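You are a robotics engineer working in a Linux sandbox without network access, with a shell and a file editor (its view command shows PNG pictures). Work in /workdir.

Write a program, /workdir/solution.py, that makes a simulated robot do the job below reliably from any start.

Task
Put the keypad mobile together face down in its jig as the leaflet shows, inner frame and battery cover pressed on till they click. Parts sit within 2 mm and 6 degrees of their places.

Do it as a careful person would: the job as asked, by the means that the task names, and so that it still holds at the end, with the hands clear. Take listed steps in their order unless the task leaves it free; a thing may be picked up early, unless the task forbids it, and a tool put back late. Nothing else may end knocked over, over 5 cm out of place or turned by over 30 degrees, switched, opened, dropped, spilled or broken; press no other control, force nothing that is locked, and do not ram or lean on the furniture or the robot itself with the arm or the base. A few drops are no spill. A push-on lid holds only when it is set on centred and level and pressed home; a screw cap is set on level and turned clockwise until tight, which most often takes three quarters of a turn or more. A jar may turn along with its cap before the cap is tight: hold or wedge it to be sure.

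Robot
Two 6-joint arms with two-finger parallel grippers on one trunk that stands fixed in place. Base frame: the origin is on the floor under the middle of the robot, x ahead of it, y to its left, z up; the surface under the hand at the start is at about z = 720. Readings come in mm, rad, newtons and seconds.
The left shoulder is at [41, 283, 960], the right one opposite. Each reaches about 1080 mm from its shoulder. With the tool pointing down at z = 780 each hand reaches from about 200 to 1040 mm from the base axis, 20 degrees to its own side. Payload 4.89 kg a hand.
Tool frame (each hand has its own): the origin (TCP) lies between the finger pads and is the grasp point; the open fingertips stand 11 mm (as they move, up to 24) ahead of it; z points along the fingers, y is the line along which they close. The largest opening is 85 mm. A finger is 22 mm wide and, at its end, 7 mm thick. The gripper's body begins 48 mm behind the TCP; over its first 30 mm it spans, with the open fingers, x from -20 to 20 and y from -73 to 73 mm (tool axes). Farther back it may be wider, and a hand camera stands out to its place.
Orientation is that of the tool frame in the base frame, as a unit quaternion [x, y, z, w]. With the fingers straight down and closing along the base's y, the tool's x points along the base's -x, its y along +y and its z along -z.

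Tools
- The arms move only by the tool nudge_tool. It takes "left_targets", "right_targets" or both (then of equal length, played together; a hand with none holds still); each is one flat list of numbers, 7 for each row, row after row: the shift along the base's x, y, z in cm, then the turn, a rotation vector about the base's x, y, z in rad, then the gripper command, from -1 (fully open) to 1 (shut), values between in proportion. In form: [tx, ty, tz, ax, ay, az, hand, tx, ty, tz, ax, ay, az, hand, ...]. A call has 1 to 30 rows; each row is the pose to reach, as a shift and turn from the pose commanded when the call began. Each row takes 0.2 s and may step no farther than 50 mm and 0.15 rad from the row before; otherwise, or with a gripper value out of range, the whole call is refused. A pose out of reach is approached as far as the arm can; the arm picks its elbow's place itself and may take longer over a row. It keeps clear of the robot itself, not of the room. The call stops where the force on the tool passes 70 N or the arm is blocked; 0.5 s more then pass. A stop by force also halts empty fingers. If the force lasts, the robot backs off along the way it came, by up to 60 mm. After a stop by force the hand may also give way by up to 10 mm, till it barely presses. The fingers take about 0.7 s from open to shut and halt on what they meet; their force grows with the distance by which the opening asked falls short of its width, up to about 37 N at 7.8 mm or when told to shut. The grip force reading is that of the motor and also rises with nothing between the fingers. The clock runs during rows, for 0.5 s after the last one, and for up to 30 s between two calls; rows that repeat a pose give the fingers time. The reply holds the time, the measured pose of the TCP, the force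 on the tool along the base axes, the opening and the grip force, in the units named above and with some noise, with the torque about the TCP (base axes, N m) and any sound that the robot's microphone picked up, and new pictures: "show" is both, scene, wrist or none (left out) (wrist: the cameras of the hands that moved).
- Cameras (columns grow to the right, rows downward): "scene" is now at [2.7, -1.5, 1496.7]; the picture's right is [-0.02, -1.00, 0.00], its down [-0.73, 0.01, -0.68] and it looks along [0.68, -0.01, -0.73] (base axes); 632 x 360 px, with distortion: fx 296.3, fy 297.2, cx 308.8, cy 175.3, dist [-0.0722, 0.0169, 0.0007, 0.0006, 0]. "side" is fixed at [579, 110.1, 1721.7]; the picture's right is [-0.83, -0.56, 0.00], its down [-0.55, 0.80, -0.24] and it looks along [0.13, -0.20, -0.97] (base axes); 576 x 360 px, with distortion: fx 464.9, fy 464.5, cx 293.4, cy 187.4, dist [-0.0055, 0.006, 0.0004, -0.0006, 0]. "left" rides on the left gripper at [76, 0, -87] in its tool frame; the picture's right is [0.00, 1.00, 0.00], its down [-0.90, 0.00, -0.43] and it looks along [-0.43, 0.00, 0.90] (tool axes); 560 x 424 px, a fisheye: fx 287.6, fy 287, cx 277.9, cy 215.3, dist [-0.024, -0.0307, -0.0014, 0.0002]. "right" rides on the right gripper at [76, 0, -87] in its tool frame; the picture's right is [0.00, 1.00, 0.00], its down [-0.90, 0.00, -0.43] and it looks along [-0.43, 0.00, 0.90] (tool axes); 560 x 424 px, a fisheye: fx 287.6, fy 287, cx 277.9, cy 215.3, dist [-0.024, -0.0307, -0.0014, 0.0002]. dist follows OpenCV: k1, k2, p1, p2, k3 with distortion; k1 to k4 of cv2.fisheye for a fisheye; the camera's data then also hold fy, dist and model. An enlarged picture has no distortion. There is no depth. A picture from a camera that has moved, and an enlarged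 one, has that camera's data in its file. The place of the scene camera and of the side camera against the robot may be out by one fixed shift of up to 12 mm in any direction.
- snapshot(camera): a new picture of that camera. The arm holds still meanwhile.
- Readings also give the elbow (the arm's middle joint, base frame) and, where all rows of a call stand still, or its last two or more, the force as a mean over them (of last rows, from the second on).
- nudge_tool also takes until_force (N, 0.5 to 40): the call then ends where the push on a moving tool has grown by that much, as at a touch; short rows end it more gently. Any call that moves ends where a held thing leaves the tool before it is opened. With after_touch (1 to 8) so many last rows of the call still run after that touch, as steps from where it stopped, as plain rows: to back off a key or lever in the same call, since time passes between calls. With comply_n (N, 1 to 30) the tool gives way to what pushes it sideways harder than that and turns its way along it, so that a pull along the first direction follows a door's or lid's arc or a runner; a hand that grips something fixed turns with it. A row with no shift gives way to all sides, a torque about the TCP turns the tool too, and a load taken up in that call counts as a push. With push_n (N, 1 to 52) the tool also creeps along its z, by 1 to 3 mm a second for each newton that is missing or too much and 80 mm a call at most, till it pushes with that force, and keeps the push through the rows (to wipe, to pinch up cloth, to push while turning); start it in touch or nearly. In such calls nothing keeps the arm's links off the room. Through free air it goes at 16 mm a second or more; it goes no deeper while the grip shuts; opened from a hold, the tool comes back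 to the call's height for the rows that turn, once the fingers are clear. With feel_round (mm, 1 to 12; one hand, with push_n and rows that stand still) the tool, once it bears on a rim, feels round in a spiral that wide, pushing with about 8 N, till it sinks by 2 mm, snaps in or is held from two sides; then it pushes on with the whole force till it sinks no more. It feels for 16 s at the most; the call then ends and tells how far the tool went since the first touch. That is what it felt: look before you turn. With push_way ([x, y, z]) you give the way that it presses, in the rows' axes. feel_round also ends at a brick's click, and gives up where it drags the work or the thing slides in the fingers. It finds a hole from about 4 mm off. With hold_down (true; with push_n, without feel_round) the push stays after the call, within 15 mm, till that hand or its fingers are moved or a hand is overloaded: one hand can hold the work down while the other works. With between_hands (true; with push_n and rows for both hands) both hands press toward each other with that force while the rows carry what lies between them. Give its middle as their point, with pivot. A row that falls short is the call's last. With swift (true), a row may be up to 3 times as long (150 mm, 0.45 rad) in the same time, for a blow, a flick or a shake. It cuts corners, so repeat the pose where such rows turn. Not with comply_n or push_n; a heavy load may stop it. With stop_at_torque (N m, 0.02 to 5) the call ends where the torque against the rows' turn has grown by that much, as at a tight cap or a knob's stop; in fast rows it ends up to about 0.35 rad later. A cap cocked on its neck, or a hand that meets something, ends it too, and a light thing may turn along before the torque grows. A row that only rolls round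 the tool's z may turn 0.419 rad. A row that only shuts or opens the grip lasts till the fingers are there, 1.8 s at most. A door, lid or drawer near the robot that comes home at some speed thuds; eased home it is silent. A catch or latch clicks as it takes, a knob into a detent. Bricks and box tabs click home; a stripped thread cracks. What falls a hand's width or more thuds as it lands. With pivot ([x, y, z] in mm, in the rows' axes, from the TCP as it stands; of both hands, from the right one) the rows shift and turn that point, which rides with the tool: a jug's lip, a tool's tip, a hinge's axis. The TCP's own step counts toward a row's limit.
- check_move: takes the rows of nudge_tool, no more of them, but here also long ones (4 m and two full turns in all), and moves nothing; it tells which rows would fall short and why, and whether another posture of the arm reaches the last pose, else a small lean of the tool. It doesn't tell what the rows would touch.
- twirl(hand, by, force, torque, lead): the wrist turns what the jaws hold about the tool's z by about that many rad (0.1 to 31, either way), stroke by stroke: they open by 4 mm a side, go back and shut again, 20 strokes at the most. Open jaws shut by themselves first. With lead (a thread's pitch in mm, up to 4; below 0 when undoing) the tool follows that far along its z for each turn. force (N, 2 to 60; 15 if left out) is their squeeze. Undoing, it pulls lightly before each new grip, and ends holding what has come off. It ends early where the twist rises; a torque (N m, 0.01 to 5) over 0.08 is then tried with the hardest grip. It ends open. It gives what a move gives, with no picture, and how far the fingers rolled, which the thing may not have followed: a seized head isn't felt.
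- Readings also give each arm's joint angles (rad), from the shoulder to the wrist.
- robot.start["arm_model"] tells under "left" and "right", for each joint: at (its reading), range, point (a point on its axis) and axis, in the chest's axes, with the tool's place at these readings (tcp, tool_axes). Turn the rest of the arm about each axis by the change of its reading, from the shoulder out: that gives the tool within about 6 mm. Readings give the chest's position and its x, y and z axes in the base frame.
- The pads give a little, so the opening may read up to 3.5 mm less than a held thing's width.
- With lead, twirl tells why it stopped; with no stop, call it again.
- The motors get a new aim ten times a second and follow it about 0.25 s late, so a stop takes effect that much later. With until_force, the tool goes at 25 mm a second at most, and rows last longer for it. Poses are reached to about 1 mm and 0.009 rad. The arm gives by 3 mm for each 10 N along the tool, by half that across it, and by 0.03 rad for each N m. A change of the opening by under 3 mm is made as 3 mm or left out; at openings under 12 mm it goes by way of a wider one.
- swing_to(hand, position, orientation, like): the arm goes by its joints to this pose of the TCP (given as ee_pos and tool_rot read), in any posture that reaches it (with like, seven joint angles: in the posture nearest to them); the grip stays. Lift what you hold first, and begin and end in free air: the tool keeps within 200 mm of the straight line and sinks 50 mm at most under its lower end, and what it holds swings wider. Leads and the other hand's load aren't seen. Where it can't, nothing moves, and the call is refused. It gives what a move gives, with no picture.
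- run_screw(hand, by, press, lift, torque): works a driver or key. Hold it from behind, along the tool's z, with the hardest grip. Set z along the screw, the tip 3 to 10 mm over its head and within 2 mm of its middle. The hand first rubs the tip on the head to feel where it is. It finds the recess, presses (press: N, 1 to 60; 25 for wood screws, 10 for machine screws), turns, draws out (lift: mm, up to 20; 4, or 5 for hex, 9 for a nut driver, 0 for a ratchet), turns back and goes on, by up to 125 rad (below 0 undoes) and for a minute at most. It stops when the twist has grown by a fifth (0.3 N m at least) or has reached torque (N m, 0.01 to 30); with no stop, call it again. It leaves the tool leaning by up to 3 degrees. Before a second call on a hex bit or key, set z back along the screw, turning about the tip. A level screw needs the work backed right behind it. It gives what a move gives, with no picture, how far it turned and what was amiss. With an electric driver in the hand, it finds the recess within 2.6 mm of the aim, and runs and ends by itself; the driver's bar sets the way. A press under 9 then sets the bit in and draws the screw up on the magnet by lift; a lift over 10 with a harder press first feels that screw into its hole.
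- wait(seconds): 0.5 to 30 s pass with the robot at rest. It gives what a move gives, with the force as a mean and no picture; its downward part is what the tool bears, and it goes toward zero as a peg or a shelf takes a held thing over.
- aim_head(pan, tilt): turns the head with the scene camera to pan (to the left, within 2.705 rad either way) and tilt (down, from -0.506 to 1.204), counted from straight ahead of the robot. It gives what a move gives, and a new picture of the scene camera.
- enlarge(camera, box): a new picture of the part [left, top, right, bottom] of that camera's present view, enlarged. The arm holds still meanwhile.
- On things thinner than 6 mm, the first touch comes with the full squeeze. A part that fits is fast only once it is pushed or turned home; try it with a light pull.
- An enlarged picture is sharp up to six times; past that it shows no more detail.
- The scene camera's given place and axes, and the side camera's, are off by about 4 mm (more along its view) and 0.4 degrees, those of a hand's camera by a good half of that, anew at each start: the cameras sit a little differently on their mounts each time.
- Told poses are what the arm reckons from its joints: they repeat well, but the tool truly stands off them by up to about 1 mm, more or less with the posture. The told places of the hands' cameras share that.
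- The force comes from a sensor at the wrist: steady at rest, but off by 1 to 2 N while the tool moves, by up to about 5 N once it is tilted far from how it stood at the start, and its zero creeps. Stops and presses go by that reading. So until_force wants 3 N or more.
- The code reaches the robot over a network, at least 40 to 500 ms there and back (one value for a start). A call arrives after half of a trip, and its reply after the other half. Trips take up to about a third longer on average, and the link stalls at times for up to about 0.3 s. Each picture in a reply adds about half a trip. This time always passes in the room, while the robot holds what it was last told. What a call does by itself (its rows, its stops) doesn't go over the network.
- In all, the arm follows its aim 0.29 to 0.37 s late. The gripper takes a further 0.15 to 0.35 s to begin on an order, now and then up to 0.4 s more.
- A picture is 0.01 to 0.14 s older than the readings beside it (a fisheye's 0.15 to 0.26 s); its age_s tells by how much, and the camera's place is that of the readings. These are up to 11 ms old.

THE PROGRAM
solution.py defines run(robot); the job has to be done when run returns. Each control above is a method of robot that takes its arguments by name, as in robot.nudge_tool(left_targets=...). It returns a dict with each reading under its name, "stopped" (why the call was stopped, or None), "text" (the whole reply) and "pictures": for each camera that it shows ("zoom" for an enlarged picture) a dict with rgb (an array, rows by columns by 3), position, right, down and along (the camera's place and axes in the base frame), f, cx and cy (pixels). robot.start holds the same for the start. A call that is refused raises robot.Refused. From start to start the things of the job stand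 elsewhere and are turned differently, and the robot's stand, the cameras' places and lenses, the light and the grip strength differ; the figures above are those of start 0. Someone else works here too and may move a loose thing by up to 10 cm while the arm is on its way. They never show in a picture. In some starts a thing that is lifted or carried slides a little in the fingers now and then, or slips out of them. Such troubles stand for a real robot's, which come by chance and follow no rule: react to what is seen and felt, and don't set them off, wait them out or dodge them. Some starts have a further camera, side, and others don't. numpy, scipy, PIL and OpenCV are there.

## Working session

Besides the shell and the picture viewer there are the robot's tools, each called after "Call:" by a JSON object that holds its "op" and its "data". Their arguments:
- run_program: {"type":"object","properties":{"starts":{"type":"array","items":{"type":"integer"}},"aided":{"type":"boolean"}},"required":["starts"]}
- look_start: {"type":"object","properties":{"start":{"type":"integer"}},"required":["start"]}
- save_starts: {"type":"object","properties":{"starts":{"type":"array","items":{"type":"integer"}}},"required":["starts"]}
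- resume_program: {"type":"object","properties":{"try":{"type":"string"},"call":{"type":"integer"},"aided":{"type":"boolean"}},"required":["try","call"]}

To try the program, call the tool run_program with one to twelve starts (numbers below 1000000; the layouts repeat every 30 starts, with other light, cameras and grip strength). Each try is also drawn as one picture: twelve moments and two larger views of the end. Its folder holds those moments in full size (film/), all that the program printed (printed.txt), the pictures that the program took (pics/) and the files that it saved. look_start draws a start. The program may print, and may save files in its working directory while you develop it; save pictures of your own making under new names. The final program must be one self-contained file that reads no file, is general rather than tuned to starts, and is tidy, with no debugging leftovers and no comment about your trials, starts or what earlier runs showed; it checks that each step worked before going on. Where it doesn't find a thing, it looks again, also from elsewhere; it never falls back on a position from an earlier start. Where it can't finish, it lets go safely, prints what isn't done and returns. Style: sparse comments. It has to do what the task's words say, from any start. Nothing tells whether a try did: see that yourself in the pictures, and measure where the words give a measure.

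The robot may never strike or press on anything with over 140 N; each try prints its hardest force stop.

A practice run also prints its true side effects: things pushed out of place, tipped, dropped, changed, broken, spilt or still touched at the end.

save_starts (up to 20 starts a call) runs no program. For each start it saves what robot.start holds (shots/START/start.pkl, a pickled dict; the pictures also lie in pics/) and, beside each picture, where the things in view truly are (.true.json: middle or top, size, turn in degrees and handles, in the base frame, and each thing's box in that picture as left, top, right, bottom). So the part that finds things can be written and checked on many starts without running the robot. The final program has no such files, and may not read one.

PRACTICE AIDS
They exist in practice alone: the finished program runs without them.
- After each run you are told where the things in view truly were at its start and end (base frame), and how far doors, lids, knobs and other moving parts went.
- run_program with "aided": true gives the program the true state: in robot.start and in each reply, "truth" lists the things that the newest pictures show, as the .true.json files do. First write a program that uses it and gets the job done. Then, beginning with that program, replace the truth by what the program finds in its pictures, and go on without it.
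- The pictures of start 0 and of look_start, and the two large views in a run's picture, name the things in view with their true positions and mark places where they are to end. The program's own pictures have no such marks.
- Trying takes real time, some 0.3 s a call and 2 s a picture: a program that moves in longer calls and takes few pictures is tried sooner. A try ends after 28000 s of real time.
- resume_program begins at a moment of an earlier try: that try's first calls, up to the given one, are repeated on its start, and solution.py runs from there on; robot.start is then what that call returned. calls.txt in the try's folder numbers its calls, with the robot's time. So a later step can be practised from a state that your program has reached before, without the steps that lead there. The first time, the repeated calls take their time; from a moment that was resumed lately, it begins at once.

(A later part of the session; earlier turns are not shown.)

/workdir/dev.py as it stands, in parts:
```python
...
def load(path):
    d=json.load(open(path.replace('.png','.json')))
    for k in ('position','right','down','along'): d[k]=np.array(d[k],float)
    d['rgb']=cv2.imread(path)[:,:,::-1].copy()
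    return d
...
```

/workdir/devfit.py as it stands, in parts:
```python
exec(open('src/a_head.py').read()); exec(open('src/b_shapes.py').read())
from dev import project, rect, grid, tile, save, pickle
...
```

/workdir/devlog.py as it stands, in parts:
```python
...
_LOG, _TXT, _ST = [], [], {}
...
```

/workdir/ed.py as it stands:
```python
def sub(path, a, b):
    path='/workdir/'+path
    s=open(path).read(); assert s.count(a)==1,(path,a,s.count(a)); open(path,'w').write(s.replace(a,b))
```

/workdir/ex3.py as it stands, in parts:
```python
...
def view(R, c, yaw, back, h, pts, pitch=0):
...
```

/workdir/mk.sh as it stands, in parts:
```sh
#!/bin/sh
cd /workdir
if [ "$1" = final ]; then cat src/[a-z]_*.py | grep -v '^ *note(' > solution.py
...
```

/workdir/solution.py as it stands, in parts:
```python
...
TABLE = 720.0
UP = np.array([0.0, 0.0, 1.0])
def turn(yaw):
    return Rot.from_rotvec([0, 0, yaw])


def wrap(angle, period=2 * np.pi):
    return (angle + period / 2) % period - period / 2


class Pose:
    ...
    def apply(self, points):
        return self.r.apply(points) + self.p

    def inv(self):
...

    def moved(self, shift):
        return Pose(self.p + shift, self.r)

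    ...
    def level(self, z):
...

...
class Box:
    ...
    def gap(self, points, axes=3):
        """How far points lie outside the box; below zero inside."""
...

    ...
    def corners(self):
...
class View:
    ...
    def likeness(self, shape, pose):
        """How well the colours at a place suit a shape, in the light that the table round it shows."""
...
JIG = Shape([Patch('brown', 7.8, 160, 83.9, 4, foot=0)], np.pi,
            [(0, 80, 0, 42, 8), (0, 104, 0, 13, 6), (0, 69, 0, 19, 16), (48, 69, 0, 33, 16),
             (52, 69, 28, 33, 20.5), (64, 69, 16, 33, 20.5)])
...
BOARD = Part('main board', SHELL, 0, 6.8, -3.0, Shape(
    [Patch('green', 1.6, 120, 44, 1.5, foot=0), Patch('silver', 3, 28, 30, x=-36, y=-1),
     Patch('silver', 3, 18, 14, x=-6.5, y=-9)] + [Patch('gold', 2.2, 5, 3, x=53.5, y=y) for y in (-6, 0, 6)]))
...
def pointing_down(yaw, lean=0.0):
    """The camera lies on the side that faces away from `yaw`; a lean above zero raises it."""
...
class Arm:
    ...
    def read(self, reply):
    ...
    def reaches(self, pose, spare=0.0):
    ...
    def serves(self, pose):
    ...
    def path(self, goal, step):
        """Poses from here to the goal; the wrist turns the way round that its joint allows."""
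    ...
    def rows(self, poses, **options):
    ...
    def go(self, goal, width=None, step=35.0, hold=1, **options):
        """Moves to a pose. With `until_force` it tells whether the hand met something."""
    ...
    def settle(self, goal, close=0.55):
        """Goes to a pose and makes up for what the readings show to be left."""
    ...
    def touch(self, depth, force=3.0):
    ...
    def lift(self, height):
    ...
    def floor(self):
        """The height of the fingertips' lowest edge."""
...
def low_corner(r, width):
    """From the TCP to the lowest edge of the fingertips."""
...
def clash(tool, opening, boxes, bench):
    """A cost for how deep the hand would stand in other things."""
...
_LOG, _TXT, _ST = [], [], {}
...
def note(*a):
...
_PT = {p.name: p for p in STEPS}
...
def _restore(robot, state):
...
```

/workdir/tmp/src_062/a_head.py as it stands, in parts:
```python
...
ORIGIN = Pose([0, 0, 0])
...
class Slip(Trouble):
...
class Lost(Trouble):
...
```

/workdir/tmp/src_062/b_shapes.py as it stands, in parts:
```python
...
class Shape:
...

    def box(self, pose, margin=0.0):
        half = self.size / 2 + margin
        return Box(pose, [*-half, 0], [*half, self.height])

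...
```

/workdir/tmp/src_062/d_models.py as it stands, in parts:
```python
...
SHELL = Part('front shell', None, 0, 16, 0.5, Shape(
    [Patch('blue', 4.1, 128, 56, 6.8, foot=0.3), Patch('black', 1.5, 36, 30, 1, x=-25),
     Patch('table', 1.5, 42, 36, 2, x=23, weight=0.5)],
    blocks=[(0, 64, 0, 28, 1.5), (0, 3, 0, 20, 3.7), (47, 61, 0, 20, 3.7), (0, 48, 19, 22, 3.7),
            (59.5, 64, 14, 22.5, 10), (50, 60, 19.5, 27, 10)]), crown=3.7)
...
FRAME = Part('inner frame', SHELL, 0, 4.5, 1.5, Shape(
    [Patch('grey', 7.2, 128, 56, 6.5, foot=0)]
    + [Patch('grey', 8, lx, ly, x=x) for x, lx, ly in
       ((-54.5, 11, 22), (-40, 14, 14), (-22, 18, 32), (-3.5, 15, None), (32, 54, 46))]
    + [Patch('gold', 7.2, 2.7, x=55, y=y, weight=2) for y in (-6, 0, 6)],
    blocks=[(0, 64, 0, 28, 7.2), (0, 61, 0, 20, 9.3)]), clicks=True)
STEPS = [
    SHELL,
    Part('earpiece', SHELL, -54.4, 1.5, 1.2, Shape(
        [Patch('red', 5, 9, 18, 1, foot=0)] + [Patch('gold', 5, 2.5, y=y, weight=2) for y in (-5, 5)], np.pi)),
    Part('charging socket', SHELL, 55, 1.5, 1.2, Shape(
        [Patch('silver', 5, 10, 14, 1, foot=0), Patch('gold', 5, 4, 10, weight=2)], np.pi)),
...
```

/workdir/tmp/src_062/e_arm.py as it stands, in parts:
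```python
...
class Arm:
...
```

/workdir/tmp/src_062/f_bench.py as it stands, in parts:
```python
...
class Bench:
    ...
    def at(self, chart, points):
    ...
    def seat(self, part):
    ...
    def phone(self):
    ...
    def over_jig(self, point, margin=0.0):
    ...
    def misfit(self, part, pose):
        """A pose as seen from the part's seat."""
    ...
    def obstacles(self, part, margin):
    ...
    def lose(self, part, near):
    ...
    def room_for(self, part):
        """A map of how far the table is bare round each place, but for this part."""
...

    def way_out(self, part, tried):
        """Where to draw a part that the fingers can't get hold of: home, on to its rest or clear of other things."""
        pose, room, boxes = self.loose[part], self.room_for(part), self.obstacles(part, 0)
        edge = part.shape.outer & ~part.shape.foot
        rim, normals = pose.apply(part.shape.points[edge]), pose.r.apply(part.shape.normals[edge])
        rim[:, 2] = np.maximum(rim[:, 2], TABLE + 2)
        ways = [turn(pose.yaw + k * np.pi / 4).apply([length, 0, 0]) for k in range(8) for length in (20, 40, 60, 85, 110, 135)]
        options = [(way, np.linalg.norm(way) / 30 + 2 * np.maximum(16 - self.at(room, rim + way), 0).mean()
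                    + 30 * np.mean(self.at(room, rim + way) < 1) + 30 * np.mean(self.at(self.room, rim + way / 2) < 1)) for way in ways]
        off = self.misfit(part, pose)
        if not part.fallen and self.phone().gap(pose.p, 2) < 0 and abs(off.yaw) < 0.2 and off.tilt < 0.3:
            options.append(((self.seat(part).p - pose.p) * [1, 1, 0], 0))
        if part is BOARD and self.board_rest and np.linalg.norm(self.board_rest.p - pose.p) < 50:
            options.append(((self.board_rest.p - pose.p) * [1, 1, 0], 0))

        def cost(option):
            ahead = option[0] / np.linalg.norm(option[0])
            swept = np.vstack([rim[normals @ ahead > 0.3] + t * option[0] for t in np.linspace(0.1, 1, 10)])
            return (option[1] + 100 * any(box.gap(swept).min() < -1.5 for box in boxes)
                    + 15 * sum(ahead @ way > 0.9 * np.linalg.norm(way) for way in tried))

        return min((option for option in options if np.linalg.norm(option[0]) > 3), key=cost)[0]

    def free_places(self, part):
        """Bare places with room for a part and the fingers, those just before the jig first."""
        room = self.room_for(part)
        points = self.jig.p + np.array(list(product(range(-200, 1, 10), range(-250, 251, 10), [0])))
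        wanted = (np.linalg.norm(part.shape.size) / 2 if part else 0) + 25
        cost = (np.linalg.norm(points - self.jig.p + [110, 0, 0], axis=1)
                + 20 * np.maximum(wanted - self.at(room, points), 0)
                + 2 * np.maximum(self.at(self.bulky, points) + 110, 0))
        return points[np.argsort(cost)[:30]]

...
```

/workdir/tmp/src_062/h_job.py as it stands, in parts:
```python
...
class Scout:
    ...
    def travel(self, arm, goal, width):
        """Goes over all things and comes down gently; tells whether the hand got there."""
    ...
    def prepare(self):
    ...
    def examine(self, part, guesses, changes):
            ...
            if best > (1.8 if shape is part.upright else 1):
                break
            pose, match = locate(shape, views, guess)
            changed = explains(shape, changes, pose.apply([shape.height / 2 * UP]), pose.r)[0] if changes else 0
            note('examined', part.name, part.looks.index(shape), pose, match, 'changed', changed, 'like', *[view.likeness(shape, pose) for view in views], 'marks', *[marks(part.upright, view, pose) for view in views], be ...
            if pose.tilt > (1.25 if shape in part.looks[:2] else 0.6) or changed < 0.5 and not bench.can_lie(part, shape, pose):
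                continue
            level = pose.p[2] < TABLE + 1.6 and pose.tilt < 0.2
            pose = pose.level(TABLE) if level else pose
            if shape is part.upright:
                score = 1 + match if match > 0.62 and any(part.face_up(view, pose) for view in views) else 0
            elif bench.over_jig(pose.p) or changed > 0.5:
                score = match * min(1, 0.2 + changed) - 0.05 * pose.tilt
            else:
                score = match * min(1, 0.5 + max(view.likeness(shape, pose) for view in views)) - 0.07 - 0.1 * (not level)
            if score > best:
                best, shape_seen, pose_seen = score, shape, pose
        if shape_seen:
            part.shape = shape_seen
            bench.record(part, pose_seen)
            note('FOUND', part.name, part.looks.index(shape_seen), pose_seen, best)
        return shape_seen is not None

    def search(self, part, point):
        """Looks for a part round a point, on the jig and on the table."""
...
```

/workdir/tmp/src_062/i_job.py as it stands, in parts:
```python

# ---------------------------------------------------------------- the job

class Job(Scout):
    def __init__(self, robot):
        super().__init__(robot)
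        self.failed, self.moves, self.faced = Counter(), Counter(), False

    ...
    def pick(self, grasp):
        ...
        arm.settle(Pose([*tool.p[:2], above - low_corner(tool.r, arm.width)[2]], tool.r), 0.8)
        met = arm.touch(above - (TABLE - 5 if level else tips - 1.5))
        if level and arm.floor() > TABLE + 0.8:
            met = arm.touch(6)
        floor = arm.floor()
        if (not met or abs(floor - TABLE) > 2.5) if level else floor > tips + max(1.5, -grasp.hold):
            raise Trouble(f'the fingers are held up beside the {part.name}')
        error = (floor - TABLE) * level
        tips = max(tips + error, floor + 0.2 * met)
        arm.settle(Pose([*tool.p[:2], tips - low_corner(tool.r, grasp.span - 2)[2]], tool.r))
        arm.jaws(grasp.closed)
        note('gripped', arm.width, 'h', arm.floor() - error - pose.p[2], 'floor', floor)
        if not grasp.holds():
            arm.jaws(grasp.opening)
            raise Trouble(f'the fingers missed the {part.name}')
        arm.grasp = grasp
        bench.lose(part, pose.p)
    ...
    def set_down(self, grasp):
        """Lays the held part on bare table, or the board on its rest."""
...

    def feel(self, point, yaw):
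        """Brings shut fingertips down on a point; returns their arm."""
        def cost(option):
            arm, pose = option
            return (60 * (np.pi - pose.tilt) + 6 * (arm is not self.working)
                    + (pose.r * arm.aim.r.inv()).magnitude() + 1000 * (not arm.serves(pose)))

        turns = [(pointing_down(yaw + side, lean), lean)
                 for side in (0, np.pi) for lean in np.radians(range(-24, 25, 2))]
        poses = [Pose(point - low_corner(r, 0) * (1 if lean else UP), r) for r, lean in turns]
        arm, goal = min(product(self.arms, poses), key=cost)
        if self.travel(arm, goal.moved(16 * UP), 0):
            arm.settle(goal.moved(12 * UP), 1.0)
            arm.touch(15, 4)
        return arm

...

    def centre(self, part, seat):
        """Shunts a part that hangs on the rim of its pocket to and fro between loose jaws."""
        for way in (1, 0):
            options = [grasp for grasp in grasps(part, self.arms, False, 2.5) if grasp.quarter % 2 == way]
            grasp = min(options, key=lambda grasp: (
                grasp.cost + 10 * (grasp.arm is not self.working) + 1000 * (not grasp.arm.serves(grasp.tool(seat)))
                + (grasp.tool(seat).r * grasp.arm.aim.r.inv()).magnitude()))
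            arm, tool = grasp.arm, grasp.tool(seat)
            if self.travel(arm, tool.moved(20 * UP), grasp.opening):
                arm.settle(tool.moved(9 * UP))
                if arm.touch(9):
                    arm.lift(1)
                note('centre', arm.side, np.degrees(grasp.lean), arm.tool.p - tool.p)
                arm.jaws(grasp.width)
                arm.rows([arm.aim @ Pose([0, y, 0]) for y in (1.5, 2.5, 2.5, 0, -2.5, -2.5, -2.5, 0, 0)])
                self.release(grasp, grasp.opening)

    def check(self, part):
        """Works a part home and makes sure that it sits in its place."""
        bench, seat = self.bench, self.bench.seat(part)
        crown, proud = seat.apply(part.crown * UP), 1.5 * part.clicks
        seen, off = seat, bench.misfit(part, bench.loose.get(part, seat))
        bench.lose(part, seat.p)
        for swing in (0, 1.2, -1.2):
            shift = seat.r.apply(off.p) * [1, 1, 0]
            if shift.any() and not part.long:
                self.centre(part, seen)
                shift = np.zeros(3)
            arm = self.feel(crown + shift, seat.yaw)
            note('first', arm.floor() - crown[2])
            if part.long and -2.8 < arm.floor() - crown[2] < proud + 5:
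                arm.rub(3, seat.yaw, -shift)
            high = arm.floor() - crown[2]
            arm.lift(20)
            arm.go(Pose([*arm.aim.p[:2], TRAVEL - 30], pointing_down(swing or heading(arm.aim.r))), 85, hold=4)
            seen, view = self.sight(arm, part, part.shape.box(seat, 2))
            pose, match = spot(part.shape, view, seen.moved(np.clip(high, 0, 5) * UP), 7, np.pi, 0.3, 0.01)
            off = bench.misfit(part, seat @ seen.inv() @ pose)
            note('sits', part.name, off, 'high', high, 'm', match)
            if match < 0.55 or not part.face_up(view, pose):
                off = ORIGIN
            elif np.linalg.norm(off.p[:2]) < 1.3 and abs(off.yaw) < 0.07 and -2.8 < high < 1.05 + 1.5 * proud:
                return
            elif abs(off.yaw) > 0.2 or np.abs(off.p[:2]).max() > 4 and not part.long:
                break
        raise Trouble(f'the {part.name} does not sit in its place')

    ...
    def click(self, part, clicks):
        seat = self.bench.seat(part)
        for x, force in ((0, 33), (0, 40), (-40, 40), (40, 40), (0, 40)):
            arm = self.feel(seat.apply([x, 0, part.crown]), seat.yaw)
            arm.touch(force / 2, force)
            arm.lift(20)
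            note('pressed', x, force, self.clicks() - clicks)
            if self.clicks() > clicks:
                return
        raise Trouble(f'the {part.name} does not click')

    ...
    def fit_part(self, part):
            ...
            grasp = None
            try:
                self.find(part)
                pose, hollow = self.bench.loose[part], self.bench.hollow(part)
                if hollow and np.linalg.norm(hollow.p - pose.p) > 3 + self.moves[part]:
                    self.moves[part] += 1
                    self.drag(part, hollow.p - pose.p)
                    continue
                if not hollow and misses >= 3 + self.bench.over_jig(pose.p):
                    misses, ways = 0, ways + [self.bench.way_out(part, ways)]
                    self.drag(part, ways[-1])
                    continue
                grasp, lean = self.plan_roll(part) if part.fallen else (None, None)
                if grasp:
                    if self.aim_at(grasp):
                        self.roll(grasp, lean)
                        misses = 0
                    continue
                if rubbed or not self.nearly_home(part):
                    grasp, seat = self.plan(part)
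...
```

```bash
cd /workdir; cat > tmp/e1.py <<'E'
import sys; sys.path.insert(0,'/workdir')
from ed import sub
s=open('/workdir/src/f_bench.py').read()
a=s.index('    def way_out(self'); b=s.index('    def free_places')
s=s[:a]+'''    def ways_out(self, part, tried):
        """Ways for a part that the fingers can't get hold of, with their costs: home, on to its rest or into the open."""
        pose, room, boxes = self.loose[part], self.room_for(part), self.obstacles(part, 0)
        rim, normals = part.shape.outline(pose, 0)
        rim[:, 2] = np.maximum(rim[:, 2], TABLE + 2)

        def cramped(way):
            there, passed = self.at(room, rim + way), self.at(self.room, np.vstack([rim + way / 3, rim + way / 1.5]))
            return (np.linalg.norm(way) / 30 + 2 * np.maximum(16 - there, 0).mean() + 30 * np.mean(there < 1)
                    + 60 * np.mean(passed < 1) + max(pose.p[0] + way[0] - 880, 0) / 3)

        def barred(way):
            ahead = way / np.linalg.norm(way)
            swept = rim[normals @ ahead > 0.3] + np.linspace(0.05, 1, 20)[:, None, None] * way
            hit = np.min([box.gap(swept.reshape(-1, 3)) for box in boxes], 0).reshape(20, -1).min(0) < -2
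            return 120 * hit.mean() + 15 * sum(ahead @ other > 0.9 * np.linalg.norm(other) for other in tried)

        yaws = [pose.yaw + k * np.pi / 4 for k in range(8)] + [self.jig.yaw, self.jig.yaw + np.pi]
        ways = [turn(yaw).apply([length, 0, 0]) for yaw in yaws for length in range(20, 180, 20)]
        options, off = [(cramped(way), way) for way in ways], self.misfit(part, pose)
        if not part.fallen and self.phone().gap(pose.p, 2) < 0 and abs(off.yaw) < 0.2 and off.tilt < 0.3:
            options.append((0, (self.seat(part).p - pose.p) * [1, 1, 0]))
        if part is BOARD and self.board_rest and np.linalg.norm(self.board_rest.p - pose.p) < 50:
            options.append((0, (self.board_rest.p - pose.p) * [1, 1, 0]))
        return [(cost + barred(way), way) for cost, way in options if np.linalg.norm(way) > 3]

'''+s[b:]
open('/workdir/src/f_bench.py','w').write(s)
sub('src/b_shapes.py','''    def box(self, pose, margin=0.0):''','''    def outline(self, pose, z):
        """Points round the thing at a height over its underside, with their normals."""
        xy, normals = self.patches[0].rim(1.5)
        return pose.apply(np.c_[xy, np.full(len(xy), z)]), pose.r.apply(np.c_[normals, np.zeros(len(xy))])

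    def box(self, pose, margin=0.0):''')
s=open('/workdir/src/i_job.py').read()
a=s.index('    def feel(self'); b=s.index('    def centre(self')
s=s[:a]+'''    def pointer(self, point, yaw, way=0.0):
        """An arm and a pose that put the shut fingertips on a point and can take them a way further."""
        def cost(option):
            arm, pose = option
            return (60 * (np.pi - pose.tilt) + 6 * (arm is not self.working) + (pose.r * arm.aim.r.inv()).magnitude()
                    + 1000 * (not arm.serves(pose)) + 500 * (not arm.reaches(pose.moved(way))))

        turns = [(pointing_down(yaw + side, lean), lean)
                 for side in (0, np.pi) for lean in np.radians(range(-30, 31, 2))]
        poses = [Pose(point - low_corner(r, 0) * (1 if lean else UP), r) for r, lean in turns]
        return min(product(self.arms, poses), key=cost)

    def feel(self, arm, goal):
        """Brings shut fingertips down till they touch; returns their arm."""
        if self.travel(arm, goal.moved(16 * UP), 0):
            arm.settle(goal.moved(12 * UP), 1.0)
            arm.touch(15, 4)
        return arm

    def drag(self, part, way):
        """Draws a part along under the fingertips."""
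        pose, way = self.bench.loose[part], way * [1, 1, 0]
        self.bench.lose(part, pose.p + 0.7 * way)
        top = pose.apply(part.shape.height * UP) + 2 * way / np.linalg.norm(way)
        top[2] = part.shape.box(pose).corners()[:, 2].max()
        arm = self.feel(*self.pointer(top, np.arctan2(-way[0], way[1]), way))
        poses = [arm.aim.moved(t * way) for t in np.linspace(0, 1, 20)]
        arm.rows(poses[:1] * 7 + poses + poses[-1:] * 3, push_n=3, push_way=[0, 0, -1])
        note('dragged', way, arm.tool.p - poses[0].p, arm.floor())
        arm.lift(20)

    def plan_shove(self, part, way, limit):
        """Where shut fingertips best come down behind a part to push it by its edge, if that costs under the limit."""
        bench, pose = self.bench, self.bench.loose[part]
        boxes, ahead, best = bench.obstacles(part, 2), way / np.linalg.norm(way), (limit, None)
        rim = part.shape.outline(pose, part.shape.top)[0]
        aside, stroke = (rim - pose.p) @ np.cross(UP, ahead), way + RUN_UP * ahead
        for share, quarter in product(sorted(np.linspace(-0.8, 0.8, 17), key=abs), (0, 1)):
            band = rim[np.abs(aside - share * aside.max()) < 12]
            edge = band[np.argmin(band @ ahead)]
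            point = pose.p + share * aside.max() * np.cross(UP, ahead) + ((edge - pose.p) @ ahead - RUN_UP - 8) * ahead
            point[2] = TABLE + JIG.top * bench.over_jig(point, 8)
            cost = 30 * abs(share) + 4 * quarter + 2 * (point[2] - TABLE)
            if cost < best[0] and edge[2] > point[2] + 1:
                arm, tool = self.pointer(point, np.arctan2(-way[0], way[1]) + quarter * np.pi / 2, stroke)
                cost += (max(clash(tool.moved(t * stroke), 0, boxes, bench) for t in np.linspace(0, 1, 15))
                         + 10 * (np.pi - tool.tilt) + 100 * (not (arm.serves(tool) and arm.reaches(tool.moved(stroke)))))
                best = min(best, (cost, (arm, tool, stroke)), key=lambda option: option[0])
        return best

    def dislodge(self, part, tried):
        """Pushes or draws a part to a better place; returns the way."""
        pose, best = self.bench.loose[part], (np.inf, None, None)
        # Fingertips on top of a large or sloping part slide off it sooner than they move it.
        slippery = (1 + 150 * pose.tilt) * part.shape.size.max() / 128 + 15 * part.long
        for cost, way in sorted(self.bench.ways_out(part, tried), key=lambda option: option[0])[:16]:
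            extra, shove = self.plan_shove(part, way, min(slippery, best[0] - cost))
            if cost + extra < best[0] - 0.01:
                best = cost + extra, way, shove
        _, way, shove = best
        note('dislodge', best[0], way, shove and (shove[0].side, shove[1].p - pose.p, np.degrees(np.pi - shove[1].tilt)))
        if shove:
            arm, tool, stroke = shove
            self.bench.lose(part, pose.p + 0.7 * way)
            self.feel(arm, tool).lift(1)
            arm.go(arm.aim.moved(stroke), step=5, until_force=12)
            note('shoved', stroke, arm.tool.p - tool.p, arm.floor())
            arm.go(arm.aim.moved(-4 * way / np.linalg.norm(way)), hold=0)
            arm.lift(30)
        else:
            self.drag(part, way)
        return way

'''+s[b:]
s=s.replace("arm = self.feel(crown + shift, seat.yaw)","arm = self.feel(*self.pointer(crown + shift, seat.yaw))")
s=s.replace("arm = self.feel(seat.apply([x, 0, part.crown]), seat.yaw)","arm = self.feel(*self.pointer(seat.apply([x, 0, part.crown]), seat.yaw))")
s=s.replace('''                if not hollow and misses >= 3 + self.bench.over_jig(pose.p):
                    misses, ways = 0, ways + [self.bench.way_out(part, ways)]
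                    self.drag(part, ways[-1])
''','''                if not hollow and misses >= (2 if part.long and pose.tilt > 0.2 else 3 + self.bench.over_jig(pose.p)):
                    misses = 1
                    ways.append(self.dislodge(part, ways))
''')
s=s.replace('''# ---------------------------------------------------------------- the job

''','''# ---------------------------------------------------------------- the job

RUN_UP = 8.0


''')
s=s.replace("tips = max(tips + error, floor + 0.2 * met)","tips = max(tips + error, floor + (-0.5 if part.long else 0.2) * met)")
open('/workdir/src/i_job.py','w').write(s)
sub('src/h_job.py','''            elif bench.over_jig(pose.p) or changed > 0.5:
                score = match * min(1, 0.2 + changed) - 0.05 * pose.tilt
            else:
                score = match * min(1, 0.5 + max(view.likeness(shape, pose) for view in views)) - 0.07 - 0.1 * (not level)
''','''            elif changed > 0.5 and like > 0.3 or any(box.gap(pose.p, 2) < 0 for box in bench.obstacles(part, 0)):
                score = match * min(1, 0.2 + changed) - 0.05 * pose.tilt
            else:
                score = match * min(1, 0.3 + 1.3 * like) - 0.07 - 0.1 * (not level)
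''')
sub('src/h_job.py','''            pose = pose.level(TABLE) if level else pose
''','''            pose, like = pose.level(TABLE) if level else pose, max(view.likeness(shape, pose) for view in views)
''')
E
python tmp/e1.py; ./mk.sh; grep -n "hold = \|max(hold" src/i_job.py; cat > tmp/w2.py <<'E'
import sys; sys.path.insert(0,'/workdir')
import pickle, numpy as np, glob, re, time
import solution as S
from scipy.spatial.transform import Rotation as Rot
class Stop(Exception): pass
def test(run,name,n):
    log=pickle.load(open(f'/workdir/runs/{run}/log.pkl','rb'))
    k=max(m for m in log['states'] if m<=n)
    job=S._restore(None,log['states'][k]); part=S._PT[name]; b=job.bench
    L=open(f'/workdir/runs/{run}/notes.txt').read().split('\n')
    l=[x for x in L if x.startswith('[%d] FOUND'%n)][0]
    v=[float(x) for x in re.findall(r'-?\d+\.?\d*',l.split('FOUND')[1])]
    p,yaw,t=np.array(v[1:4]),np.radians(v[4]),np.radians(v[5])
    # take the tilt's direction from the nearest logged fit
    ids=[int(re.search(r'spot#(\d+)',x)[1]) for x in L if x.startswith('[%d]   spot#'%n)]
    c=[S.Pose(log['log'][i]['pose'][0],Rot.from_quat(log['log'][i]['pose'][1])) for i in ids]
    q=min(c,key=lambda q: np.linalg.norm(q.p-p)+30*abs(S.wrap(q.yaw-yaw))+30*abs(q.tilt-t))
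    up=q.r.apply(S.UP); ax=np.cross(S.UP,up); ax/=np.linalg.norm(ax)
    pose=S.Pose(p,Rot.from_rotvec(ax*t)*S.turn(yaw))
    b.loose[part]=pose; tried=[]
    print(run,name,'at',(p-b.jig.p).round(),'yaw',v[4],'up',pose.r.apply(S.UP).round(2),'jig',b.jig.p[:2].round(),'rest',(b.board_rest.p-b.jig.p)[:2].round())
    def stop(*a,**k): raise Stop
    job.feel=stop
    for _ in range(2):
        t0=time.time(); b.loose[part]=pose
        try: job.dislodge(part,tried)
        except Stop: pass
        l=S._TXT[-1]; print('    ',l,'%.1fs'%(time.time()-t0))
        tried.append(np.array([float(x) for x in re.findall(r'\[(.*?)\]',l)[1].split()]))
for a in [('062_start70','battery cover',864),('062_start71','front shell',83),('062_start71','main board',595),('062_start73','main board',395),('062_start73','main board',427),('062_start75','main board',556),('062_start76','main board',368),('062_start76','main board',603),('062_start76','inner frame',740),('062_start78','main board',498),('062_start78','main board',636),('062_start79','main board',427),('062_start90','front shell',82),('062_start91','front shell',83)]:
    test(*a)
E
python tmp/w2.py
```

```text
19:            hold = part.hold if direct or not (on_table or bench.hollow(part)) else min(part.hold, 0.4)
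20:            for grasp in grasps(part, self.arms, direct, max(hold, 0) if on_table else hold):
062_start70 battery cover at [-48.   3.  16.] yaw -94.6 up [-0.54  0.07  0.84] jig [840.  20.] rest [128.  56.]
     [0] dislodge 46.39 [-51.35  61.34   0.  ] ('left', array([  4.87, -83.59,  16.75]), np.float64(0.0)) 19.8s
     [0] dislodge 11.33 [ -0.31 160.     0.  ] ('left', array([ -6.33, -80.23,   8.95]), np.float64(0.0)) 15.9s
062_start71 front shell at [-58. -81.   5.] yaw -61.6 up [-0.17 -0.08  0.98] jig [790. -80.] rest [104.  62.]
     [0] dislodge 2.04 [  0. -60.   0.] ('right', array([-0.  , 82.69, 19.37]), np.float64(0.0)) 1.3s
     [0] dislodge 4.01 [-47.5  88.    0. ] ('right', array([ 37.99, -70.38,  19.37]), np.float64(0.0)) 2.6s
062_start71 main board at [61. 17.  7.] yaw -92.6 up [0.18 0.03 0.98] jig [790. -80.] rest [104.  62.]
     [0] dislodge 35.97 [ -0.01 160.     0.  ] ('right', array([  0.  , -76.51,  17.94]), np.float64(0.0)) 10.5s
     [0] dislodge 50.97 [ -0.01 160.     0.  ] ('right', array([  0.  , -76.51,  17.94]), np.float64(0.0)) 12.5s
062_start73 main board at [71. 40.  0.] yaw -96.9 up [0. 0. 1.] jig [890.  19.] rest [106.  37.]
     [0] dislodge 15.94 [34.58 -3.08  0.  ] None 0.2s
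     [0] dislodge 30.94 [34.58 -3.08  0.  ] None 0.2s
062_start73 main board at [ 88. 160.   0.] yaw -97.2 up [0. 0. 1.] jig [890.  19.] rest [106.  37.]
     [0] dislodge 12.55 [-99.21  12.53   0.  ] ('left', array([39.61, -5.  , 26.88]), np.float64(19.99999999999998)) 0.5s
     [0] dislodge 27.55 [-99.21  12.53   0.  ] ('left', array([39.61, -5.  , 26.88]), np.float64(19.99999999999998)) 0.8s
062_start75 main board at [ 55. -30.   5.] yaw -89.8 up [0.25 0.   0.97] jig [840. -30.] rest [ 84. -10.]
     [0] dislodge 19.78 [   0.35 -120.      0.  ] ('right', array([-0.23, 80.73, 21.83]), np.float64(13.999999999999943)) 1.9s
     [0] dislodge 27.01 [ -0.62 160.     0.  ] ('right', array([  0.28, -73.14,  22.1 ]), np.float64(18.0)) 2.0s
062_start76 main board at [50. 55. 10.] yaw -89.5 up [0.47 0.   0.88] jig [740. 120.] rest [ 82. 114.]
     [0] dislodge 31.75 [ 28.52 -28.05   0.  ] ('left', array([-30.94,  69.72,  14.26]), np.float64(0.0)) 12.2s
     [0] dislodge 30.17 [  -0.21 -160.      0.  ] ('left', array([ 2.17, 76.14, 14.26]), np.float64(0.0)) 10.6s
062_start76 main board at [ 66. -47.   0.] yaw -92.9 up [0. 0. 1.] jig [740. 120.] rest [ 82. 114.]
     [0] dislodge 16.72 [19.97 -1.01  0.  ] None 1.4s
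     [0] dislodge 13.42 [ -0.08 -60.     0.  ] ('left', array([ 0.1, 76.6, 24.6]), np.float64(0.0)) 1.8s
062_start76 inner frame at [-42. -57.  13.] yaw -79.0 up [-0.56 -0.13  0.82] jig [740. 120.] rest [ 82. 114.]
     [0] dislodge 17.34 [  -0.16 -120.      0.  ] ('left', array([-8.85, 81.17, 11.61]), np.float64(0.0)) 11.3s
     [0] dislodge 22.03 [-49.91  33.29   0.  ] ('left', array([ 39.54, -70.95,  11.61]), np.float64(0.0)) 11.4s
062_start78 main board at [92. 12.  0.] yaw -98.7 up [0. 0. 1.] jig [840.  70.] rest [132.  14.]
     [0] dislodge 2.79 [39.99  2.31  0.  ] ('left', array([-40.51,  -6.14,  26.68]), np.float64(15.999999999999996)) 0.2s
     [0] dislodge 17.79 [39.99  2.31  0.  ] ('left', array([-40.51,  -6.14,  26.68]), np.float64(15.999999999999996)) 0.3s
062_start78 main board at [58. 61.  5.] yaw -90.2 up [-0.19 -0.13  0.97] jig [840.  70.] rest [132.  14.]
     [0] dislodge 15.46 [  0.36 100.     0.  ] ('left', array([  4.25, -75.9 ,  19.98]), np.float64(0.0)) 0.3s
     [0] dislodge 27.52 [ 14.26 -14.02   0.  ] ('left', array([-40.35,  63.19,  19.98]), np.float64(0.0)) 0.9s
062_start79 main board at [55. 10.  5.] yaw -90.2 up [ 0.23 -0.    0.97] jig [840.  20.] rest [86. 36.]
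     [0] dislodge 18.25 [  0.63 160.     0.  ] ('left', array([ -0.3 , -77.  ,  22.25]), np.float64(21.99999999999998)) 1.0s
     [0] dislodge 33.25 [  0.63 160.     0.  ] ('left', array([ -0.3 , -77.  ,  22.25]), np.float64(21.99999999999998)) 2.7s
062_start90 front shell at [-46. -64.  12.] yaw -45.9 up [-0.31 -0.29  0.91] jig [790.  20.] rest [98. 20.]
     [0] dislodge 8.67 [ -1.4  -79.99   0.  ] ('right', array([-10.57,  72.94,  12.31]), np.float64(0.0)) 3.3s
     [0] dislodge 26.67 [-97.24 100.71   0.  ] ('right', array([ 43.89, -68.88,  12.31]), np.float64(0.0)) 9.8s
062_start91 front shell at [-43. -38.  13.] yaw -97.6 up [-0.44  0.04  0.9 ] jig [790. -80.] rest [118.  -4.]
     [0] dislodge 19.04 [  -0.51 -120.      0.  ] ('right', array([-11.78,  82.27,  11.97]), np.float64(0.0)) 8.3s
     [0] dislodge 26.18 [-36.61  47.54   0.  ] ('right', array([ 16.65, -82.15,  11.97]), np.float64(0.0)) 9.8s
```

```bash
cd /workdir; cat > tmp/e2.py <<'E'
import sys; sys.path.insert(0,'/workdir')
from ed import sub
sub('src/f_bench.py','''        rim[:, 2] = np.maximum(rim[:, 2], TABLE + 2)
''','''        rim[:, 2] = np.maximum(rim[:, 2], TABLE + 2.5)
''')
sub('src/f_bench.py','''        def cramped(way):
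            there, passed = self.at(room, rim + way), self.at(self.room, np.vstack([rim + way / 3, rim + way / 1.5]))
            return (np.linalg.norm(way) / 30 + 2 * np.maximum(16 - there, 0).mean() + 30 * np.mean(there < 1)
                    + 60 * np.mean(passed < 1) + max(pose.p[0] + way[0] - 880, 0) / 3)

        def barred(way):
            ahead = way / np.linalg.norm(way)
            swept = rim[normals @ ahead > 0.3] + np.linspace(0.05, 1, 20)[:, None, None] * way
            hit = np.min([box.gap(swept.reshape(-1, 3)) for box in boxes], 0).reshape(20, -1).min(0) < -2
            return 120 * hit.mean() + 15 * sum(ahead @ other > 0.9 * np.linalg.norm(other) for other in tried)

        yaws = [pose.yaw + k * np.pi / 4 for k in range(8)] + [self.jig.yaw, self.jig.yaw + np.pi]
        ways = [turn(yaw).apply([length, 0, 0]) for yaw in yaws for length in range(20, 180, 20)]
        options, off = [(cramped(way), way) for way in ways], self.misfit(part, pose)
        if not part.fallen and self.phone().gap(pose.p, 2) < 0 and abs(off.yaw) < 0.2 and off.tilt < 0.3:
            options.append((0, (self.seat(part).p - pose.p) * [1, 1, 0]))
        if part is BOARD and self.board_rest and np.linalg.norm(self.board_rest.p - pose.p) < 50:
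            options.append((0, (self.board_rest.p - pose.p) * [1, 1, 0]))
        return [(cost + barred(way), way) for cost, way in options if np.linalg.norm(way) > 3]
''','''        def barred(way):
            ahead = way / np.linalg.norm(way)
            swept = rim[normals @ ahead > 0.3] + np.linspace(0.05, 1, 20)[:, None, None] * way
            hit = np.min([box.gap(swept.reshape(-1, 3)) for box in boxes], 0).reshape(20, -1).min(0) < -1.8
            return 120 * hit.mean() + 15 * sum(ahead @ other > 0.9 * np.linalg.norm(other) for other in tried)

        def cost(way):
            there, passed = self.at(room, rim + way), self.at(self.room, np.vstack([rim + way / 3, rim + way / 1.5]))
            return (np.linalg.norm(way) / 30 + 2 * np.maximum(16 - there, 0).mean() + 30 * np.mean(there < 1)
                    + 60 * np.mean(passed < 1) + max(pose.p[0] + way[0] - 880, 0) / 3 + barred(way))

        yaws = [pose.yaw + k * np.pi / 4 for k in range(8)] + [self.jig.yaw + k * np.pi / 2 for k in range(4)]
        ways = [min((turn(yaw).apply([length, 0, 0]) for length in range(20, 180, 20)), key=cost) for yaw in yaws]
        homes, off = [], self.misfit(part, pose)
        if not part.fallen and self.phone().gap(pose.p, 2) < 0 and abs(off.yaw) < 0.2 and off.tilt < 0.3:
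            homes.append((self.seat(part).p - pose.p) * [1, 1, 0])
        if part is BOARD and self.board_rest and np.linalg.norm(self.board_rest.p - pose.p) < 50:
            homes.append((self.board_rest.p - pose.p) * [1, 1, 0])
        return [(cost(way), way) for way in ways] + [(barred(way), way) for way in homes if np.linalg.norm(way) > 3]
''')
sub('src/i_job.py',"key=lambda option: option[0])[:16]:","key=lambda option: option[0]):")
E
python tmp/e2.py; ./mk.sh; python tmp/w2.py | sed 's/np.float64//; s/array//' | cut -c1-140
cat > tmp/drop2.py <<'E'
# practice only: lets long parts fall by the jig
_rng = np.random.default_rng()
_DROP = {}
_rows = Arm.rows
def _rows2(self, poses, **options):
    g = self.grasp
    if _ST.get('n', 0) > 380 and not g and not _DROP.get('out'):
        _DROP['out'] = True
        raise Lost('the test is over')
    who = [f.name for f in _tb.extract_stack()]
    if g and 'recover' not in who and 'carry' in who and 'place' in who and not options:
        job = _DROP['job']
        if g.part not in _DROP:
            _DROP[g.part] = _rng.uniform(42, 68)
        mid = [job.bench.jig.inv().apply((q @ g.tool(ORIGIN).inv()).p) for q in poses]
        near = [k for k, m in enumerate(mid) if abs(m[1]) < _DROP[g.part] and abs(m[0]) < 85]
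        if near and np.linalg.norm((poses[-1].p - self.aim.p)[:2]) > 5:
            k = near[0]; _DROP[g.part] = -1
            flat = []
            poses = poses[:k + 1] + [poses[k]] * 2
            opened = float(np.clip(1 - 2 * (g.span + 6) / 85, -1, 1))
            for i, pose in enumerate(poses):
                flat += [*(pose.p - self.aim.p) / 10, *(pose.r * self.aim.r.inv()).as_rotvec(), opened if i >= k else self.command]
            self.read(self.robot.nudge_tool(**{f'{self.side}_targets': [float(v) for v in flat]}))
            self.aim, self.command = self.tool, opened
            note('FORCED DROP', g.part.name, job.bench.jig.inv().apply(self.tool.p))
            raise Slip(f'the {g.part.name} was dropped (test)')
    return _rows(self, poses, **options)
Arm.rows = _rows2
class _Done(Exception): pass
_place = Job.place
def _place2(self, grasp, held, seat):
    if grasp.part is not SHELL and _DROP.get(grasp.part) == -1:
        self.set_down(grasp); raise _Done
    return _place(self, grasp, held, seat)
Job.place = _place2
def _run(robot):
    job = _DROP['job'] = Job(robot)
    try:
        job.prepare()
        for part in (SHELL, BOARD, FRAME, STEPS[-1], BOARD):
            _DROP.pop(part, None)
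            try: job.fit_part(part)
            except _Done: pass
            print('RECOVERED', part.name, _ST['n'])
    except Trouble as t:
        print('Stopped', t)
E
./mk.sh tmp/drop2.py
```

```text
062_start70 battery cover at [-48.   3.  16.] yaw -94.6 up [-0.54  0.07  0.84] jig [840.  20.] rest [128.  56.]
     [0] dislodge 11.33 [ -0.31 160.     0.  ] ('left', ([ -6.33, -80.23,   8.95]), (0.0)) 5.9s
     [0] dislodge 14.06 [   0.31 -160.      0.  ] ('left', ([-2.64, 81.32,  8.95]), (0.0)) 6.1s
062_start71 front shell at [-58. -81.   5.] yaw -61.6 up [-0.17 -0.08  0.98] jig [790. -80.] rest [104.  62.]
     [0] dislodge 2.04 [  0. -60.   0.] ('right', ([-0.  , 82.69, 19.37]), (0.0)) 1.4s
     [0] dislodge 4.01 [-47.5  88.    0. ] ('right', ([ 37.99, -70.38,  19.37]), (0.0)) 1.8s
062_start71 main board at [61. 17.  7.] yaw -92.6 up [0.18 0.03 0.98] jig [790. -80.] rest [104.  62.]
     [0] dislodge 35.97 [ -0.01 160.     0.  ] ('right', ([  0.  , -76.51,  17.94]), (0.0)) 2.8s
     [0] dislodge 50.97 [ -0.01 160.     0.  ] ('right', ([  0.  , -76.51,  17.94]), (0.0)) 4.3s
062_start73 main board at [71. 40.  0.] yaw -96.9 up [0. 0. 1.] jig [890.  19.] rest [106.  37.]
     [0] dislodge 35.85 [ -0.06 120.     0.  ] ('left', ([ -0.86, -77.76,  26.93]), (25.99999999999996)) 0.4s
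     [0] dislodge 42.96 [   0.06 -140.      0.  ] ('left', ([-4.82, 77.99, 26.93]), (21.99999999999998)) 0.6s
062_start73 main board at [ 88. 160.   0.] yaw -97.2 up [0. 0. 1.] jig [890.  19.] rest [106.  37.]
     [0] dislodge 12.55 [-99.21  12.53   0.  ] ('left', ([39.61, -5.  , 26.88]), (19.99999999999998)) 0.6s
     [0] dislodge 27.55 [-99.21  12.53   0.  ] ('left', ([39.61, -5.  , 26.88]), (19.99999999999998)) 0.8s
062_start75 main board at [ 55. -30.   5.] yaw -89.8 up [0.25 0.   0.97] jig [840. -30.] rest [ 84. -10.]
     [0] dislodge 19.78 [   0.35 -120.      0.  ] ('right', ([-0.23, 80.73, 21.83]), (13.999999999999943)) 0.7s
     [0] dislodge 34.78 [   0.35 -120.      0.  ] ('right', ([-0.23, 80.73, 21.83]), (13.999999999999943)) 0.7s
062_start76 main board at [50. 55. 10.] yaw -89.5 up [0.47 0.   0.88] jig [740. 120.] rest [ 82. 114.]
     [0] dislodge 30.17 [  -0.21 -160.      0.  ] ('left', ([ 2.17, 76.14, 14.26]), (0.0)) 3.2s
     [0] dislodge 42.04 [-14.26  14.02   0.  ] ('left', ([ 40.09, -39.43,  14.26]), (0.0)) 3.3s
062_start76 main board at [ 66. -47.   0.] yaw -92.9 up [0. 0. 1.] jig [740. 120.] rest [ 82. 114.]
     [0] dislodge 16.30 [ 0.03 20.    0.  ] ('right', ([ -0.1, -76.6,  24.6]), (0.0)) 0.7s
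     [0] dislodge 16.67 [20.   -0.03  0.  ] None 0.5s
062_start76 inner frame at [-42. -57.  13.] yaw -79.0 up [-0.56 -0.13  0.82] jig [740. 120.] rest [ 82. 114.]
     [0] dislodge 17.34 [  -0.16 -120.      0.  ] ('left', ([-8.85, 81.17, 11.61]), (0.0)) 2.1s
     [0] dislodge 32.34 [  -0.16 -120.      0.  ] ('left', ([-8.85, 81.17, 11.61]), (0.0)) 8.7s
062_start78 main board at [92. 12.  0.] yaw -98.7 up [0. 0. 1.] jig [840.  70.] rest [132.  14.]
     [0] dislodge 24.49 [  0.44 120.     0.  ] ('left', ([  3.51, -78.35,  26.68]), (15.999999999999996)) 2.6s
     [0] dislodge 31.17 [ -9.08 -59.31   0.  ] ('left', ([11.2 , 73.22, 26.88]), (19.99999999999998)) 2.8s
062_start78 main board at [58. 61.  5.] yaw -90.2 up [-0.19 -0.13  0.97] jig [840.  70.] rest [132.  14.]
     [0] dislodge 15.46 [  0.36 100.     0.  ] ('left', ([  4.25, -75.9 ,  19.98]), (0.0)) 0.4s
     [0] dislodge 27.52 [ 14.26 -14.02   0.  ] ('left', ([-40.35,  63.19,  19.98]), (0.0)) 1.1s
062_start79 main board at [55. 10.  5.] yaw -90.2 up [ 0.23 -0.    0.97] jig [840.  20.] rest [86. 36.]
     [0] dislodge 33.82 [ -0.33 -80.     0.  ] ('left', ([ 0.28, 67.64, 20.94]), (5.99999999999983)) 0.8s
     [0] dislodge 37.60 [  0.63 160.     0.  ] ('left', ([ -0.3 , -77.  ,  22.25]), (21.99999999999998)) 0.8s
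062_start90 front shell at [-46. -64.  12.] yaw -45.9 up [-0.31 -0.29  0.91] jig [790.  20.] rest [98. 20.]
     [0] dislodge 8.67 [ -1.4  -79.99   0.  ] ('right', ([-10.57,  72.94,  12.31]), (0.0)) 2.6s
     [0] dislodge 22.49 [20.   -0.35  0.  ] ('right', ([-65.46,   1.15,  12.31]), (0.0)) 4.2s
062_start91 front shell at [-43. -38.  13.] yaw -97.6 up [-0.44  0.04  0.9 ] jig [790. -80.] rest [118.  -4.]
     [0] dislodge 19.04 [  -0.51 -120.      0.  ] ('right', ([-11.78,  82.27,  11.97]), (0.0)) 1.2s
     [0] dislodge 30.98 [ 0.09 20.    0.  ] ('right', ([ -0.35, -81.88,  11.97]), (0.0)) 4.8s
```

```bash
cd /workdir; python - <<'E'
from ed import sub
sub('src/f_bench.py',"2 * np.maximum(16 - there, 0).mean()","3 * np.maximum(16 - there, 0).mean()")
E
./mk.sh tmp/drop2.py
```

```text
(no output)
```

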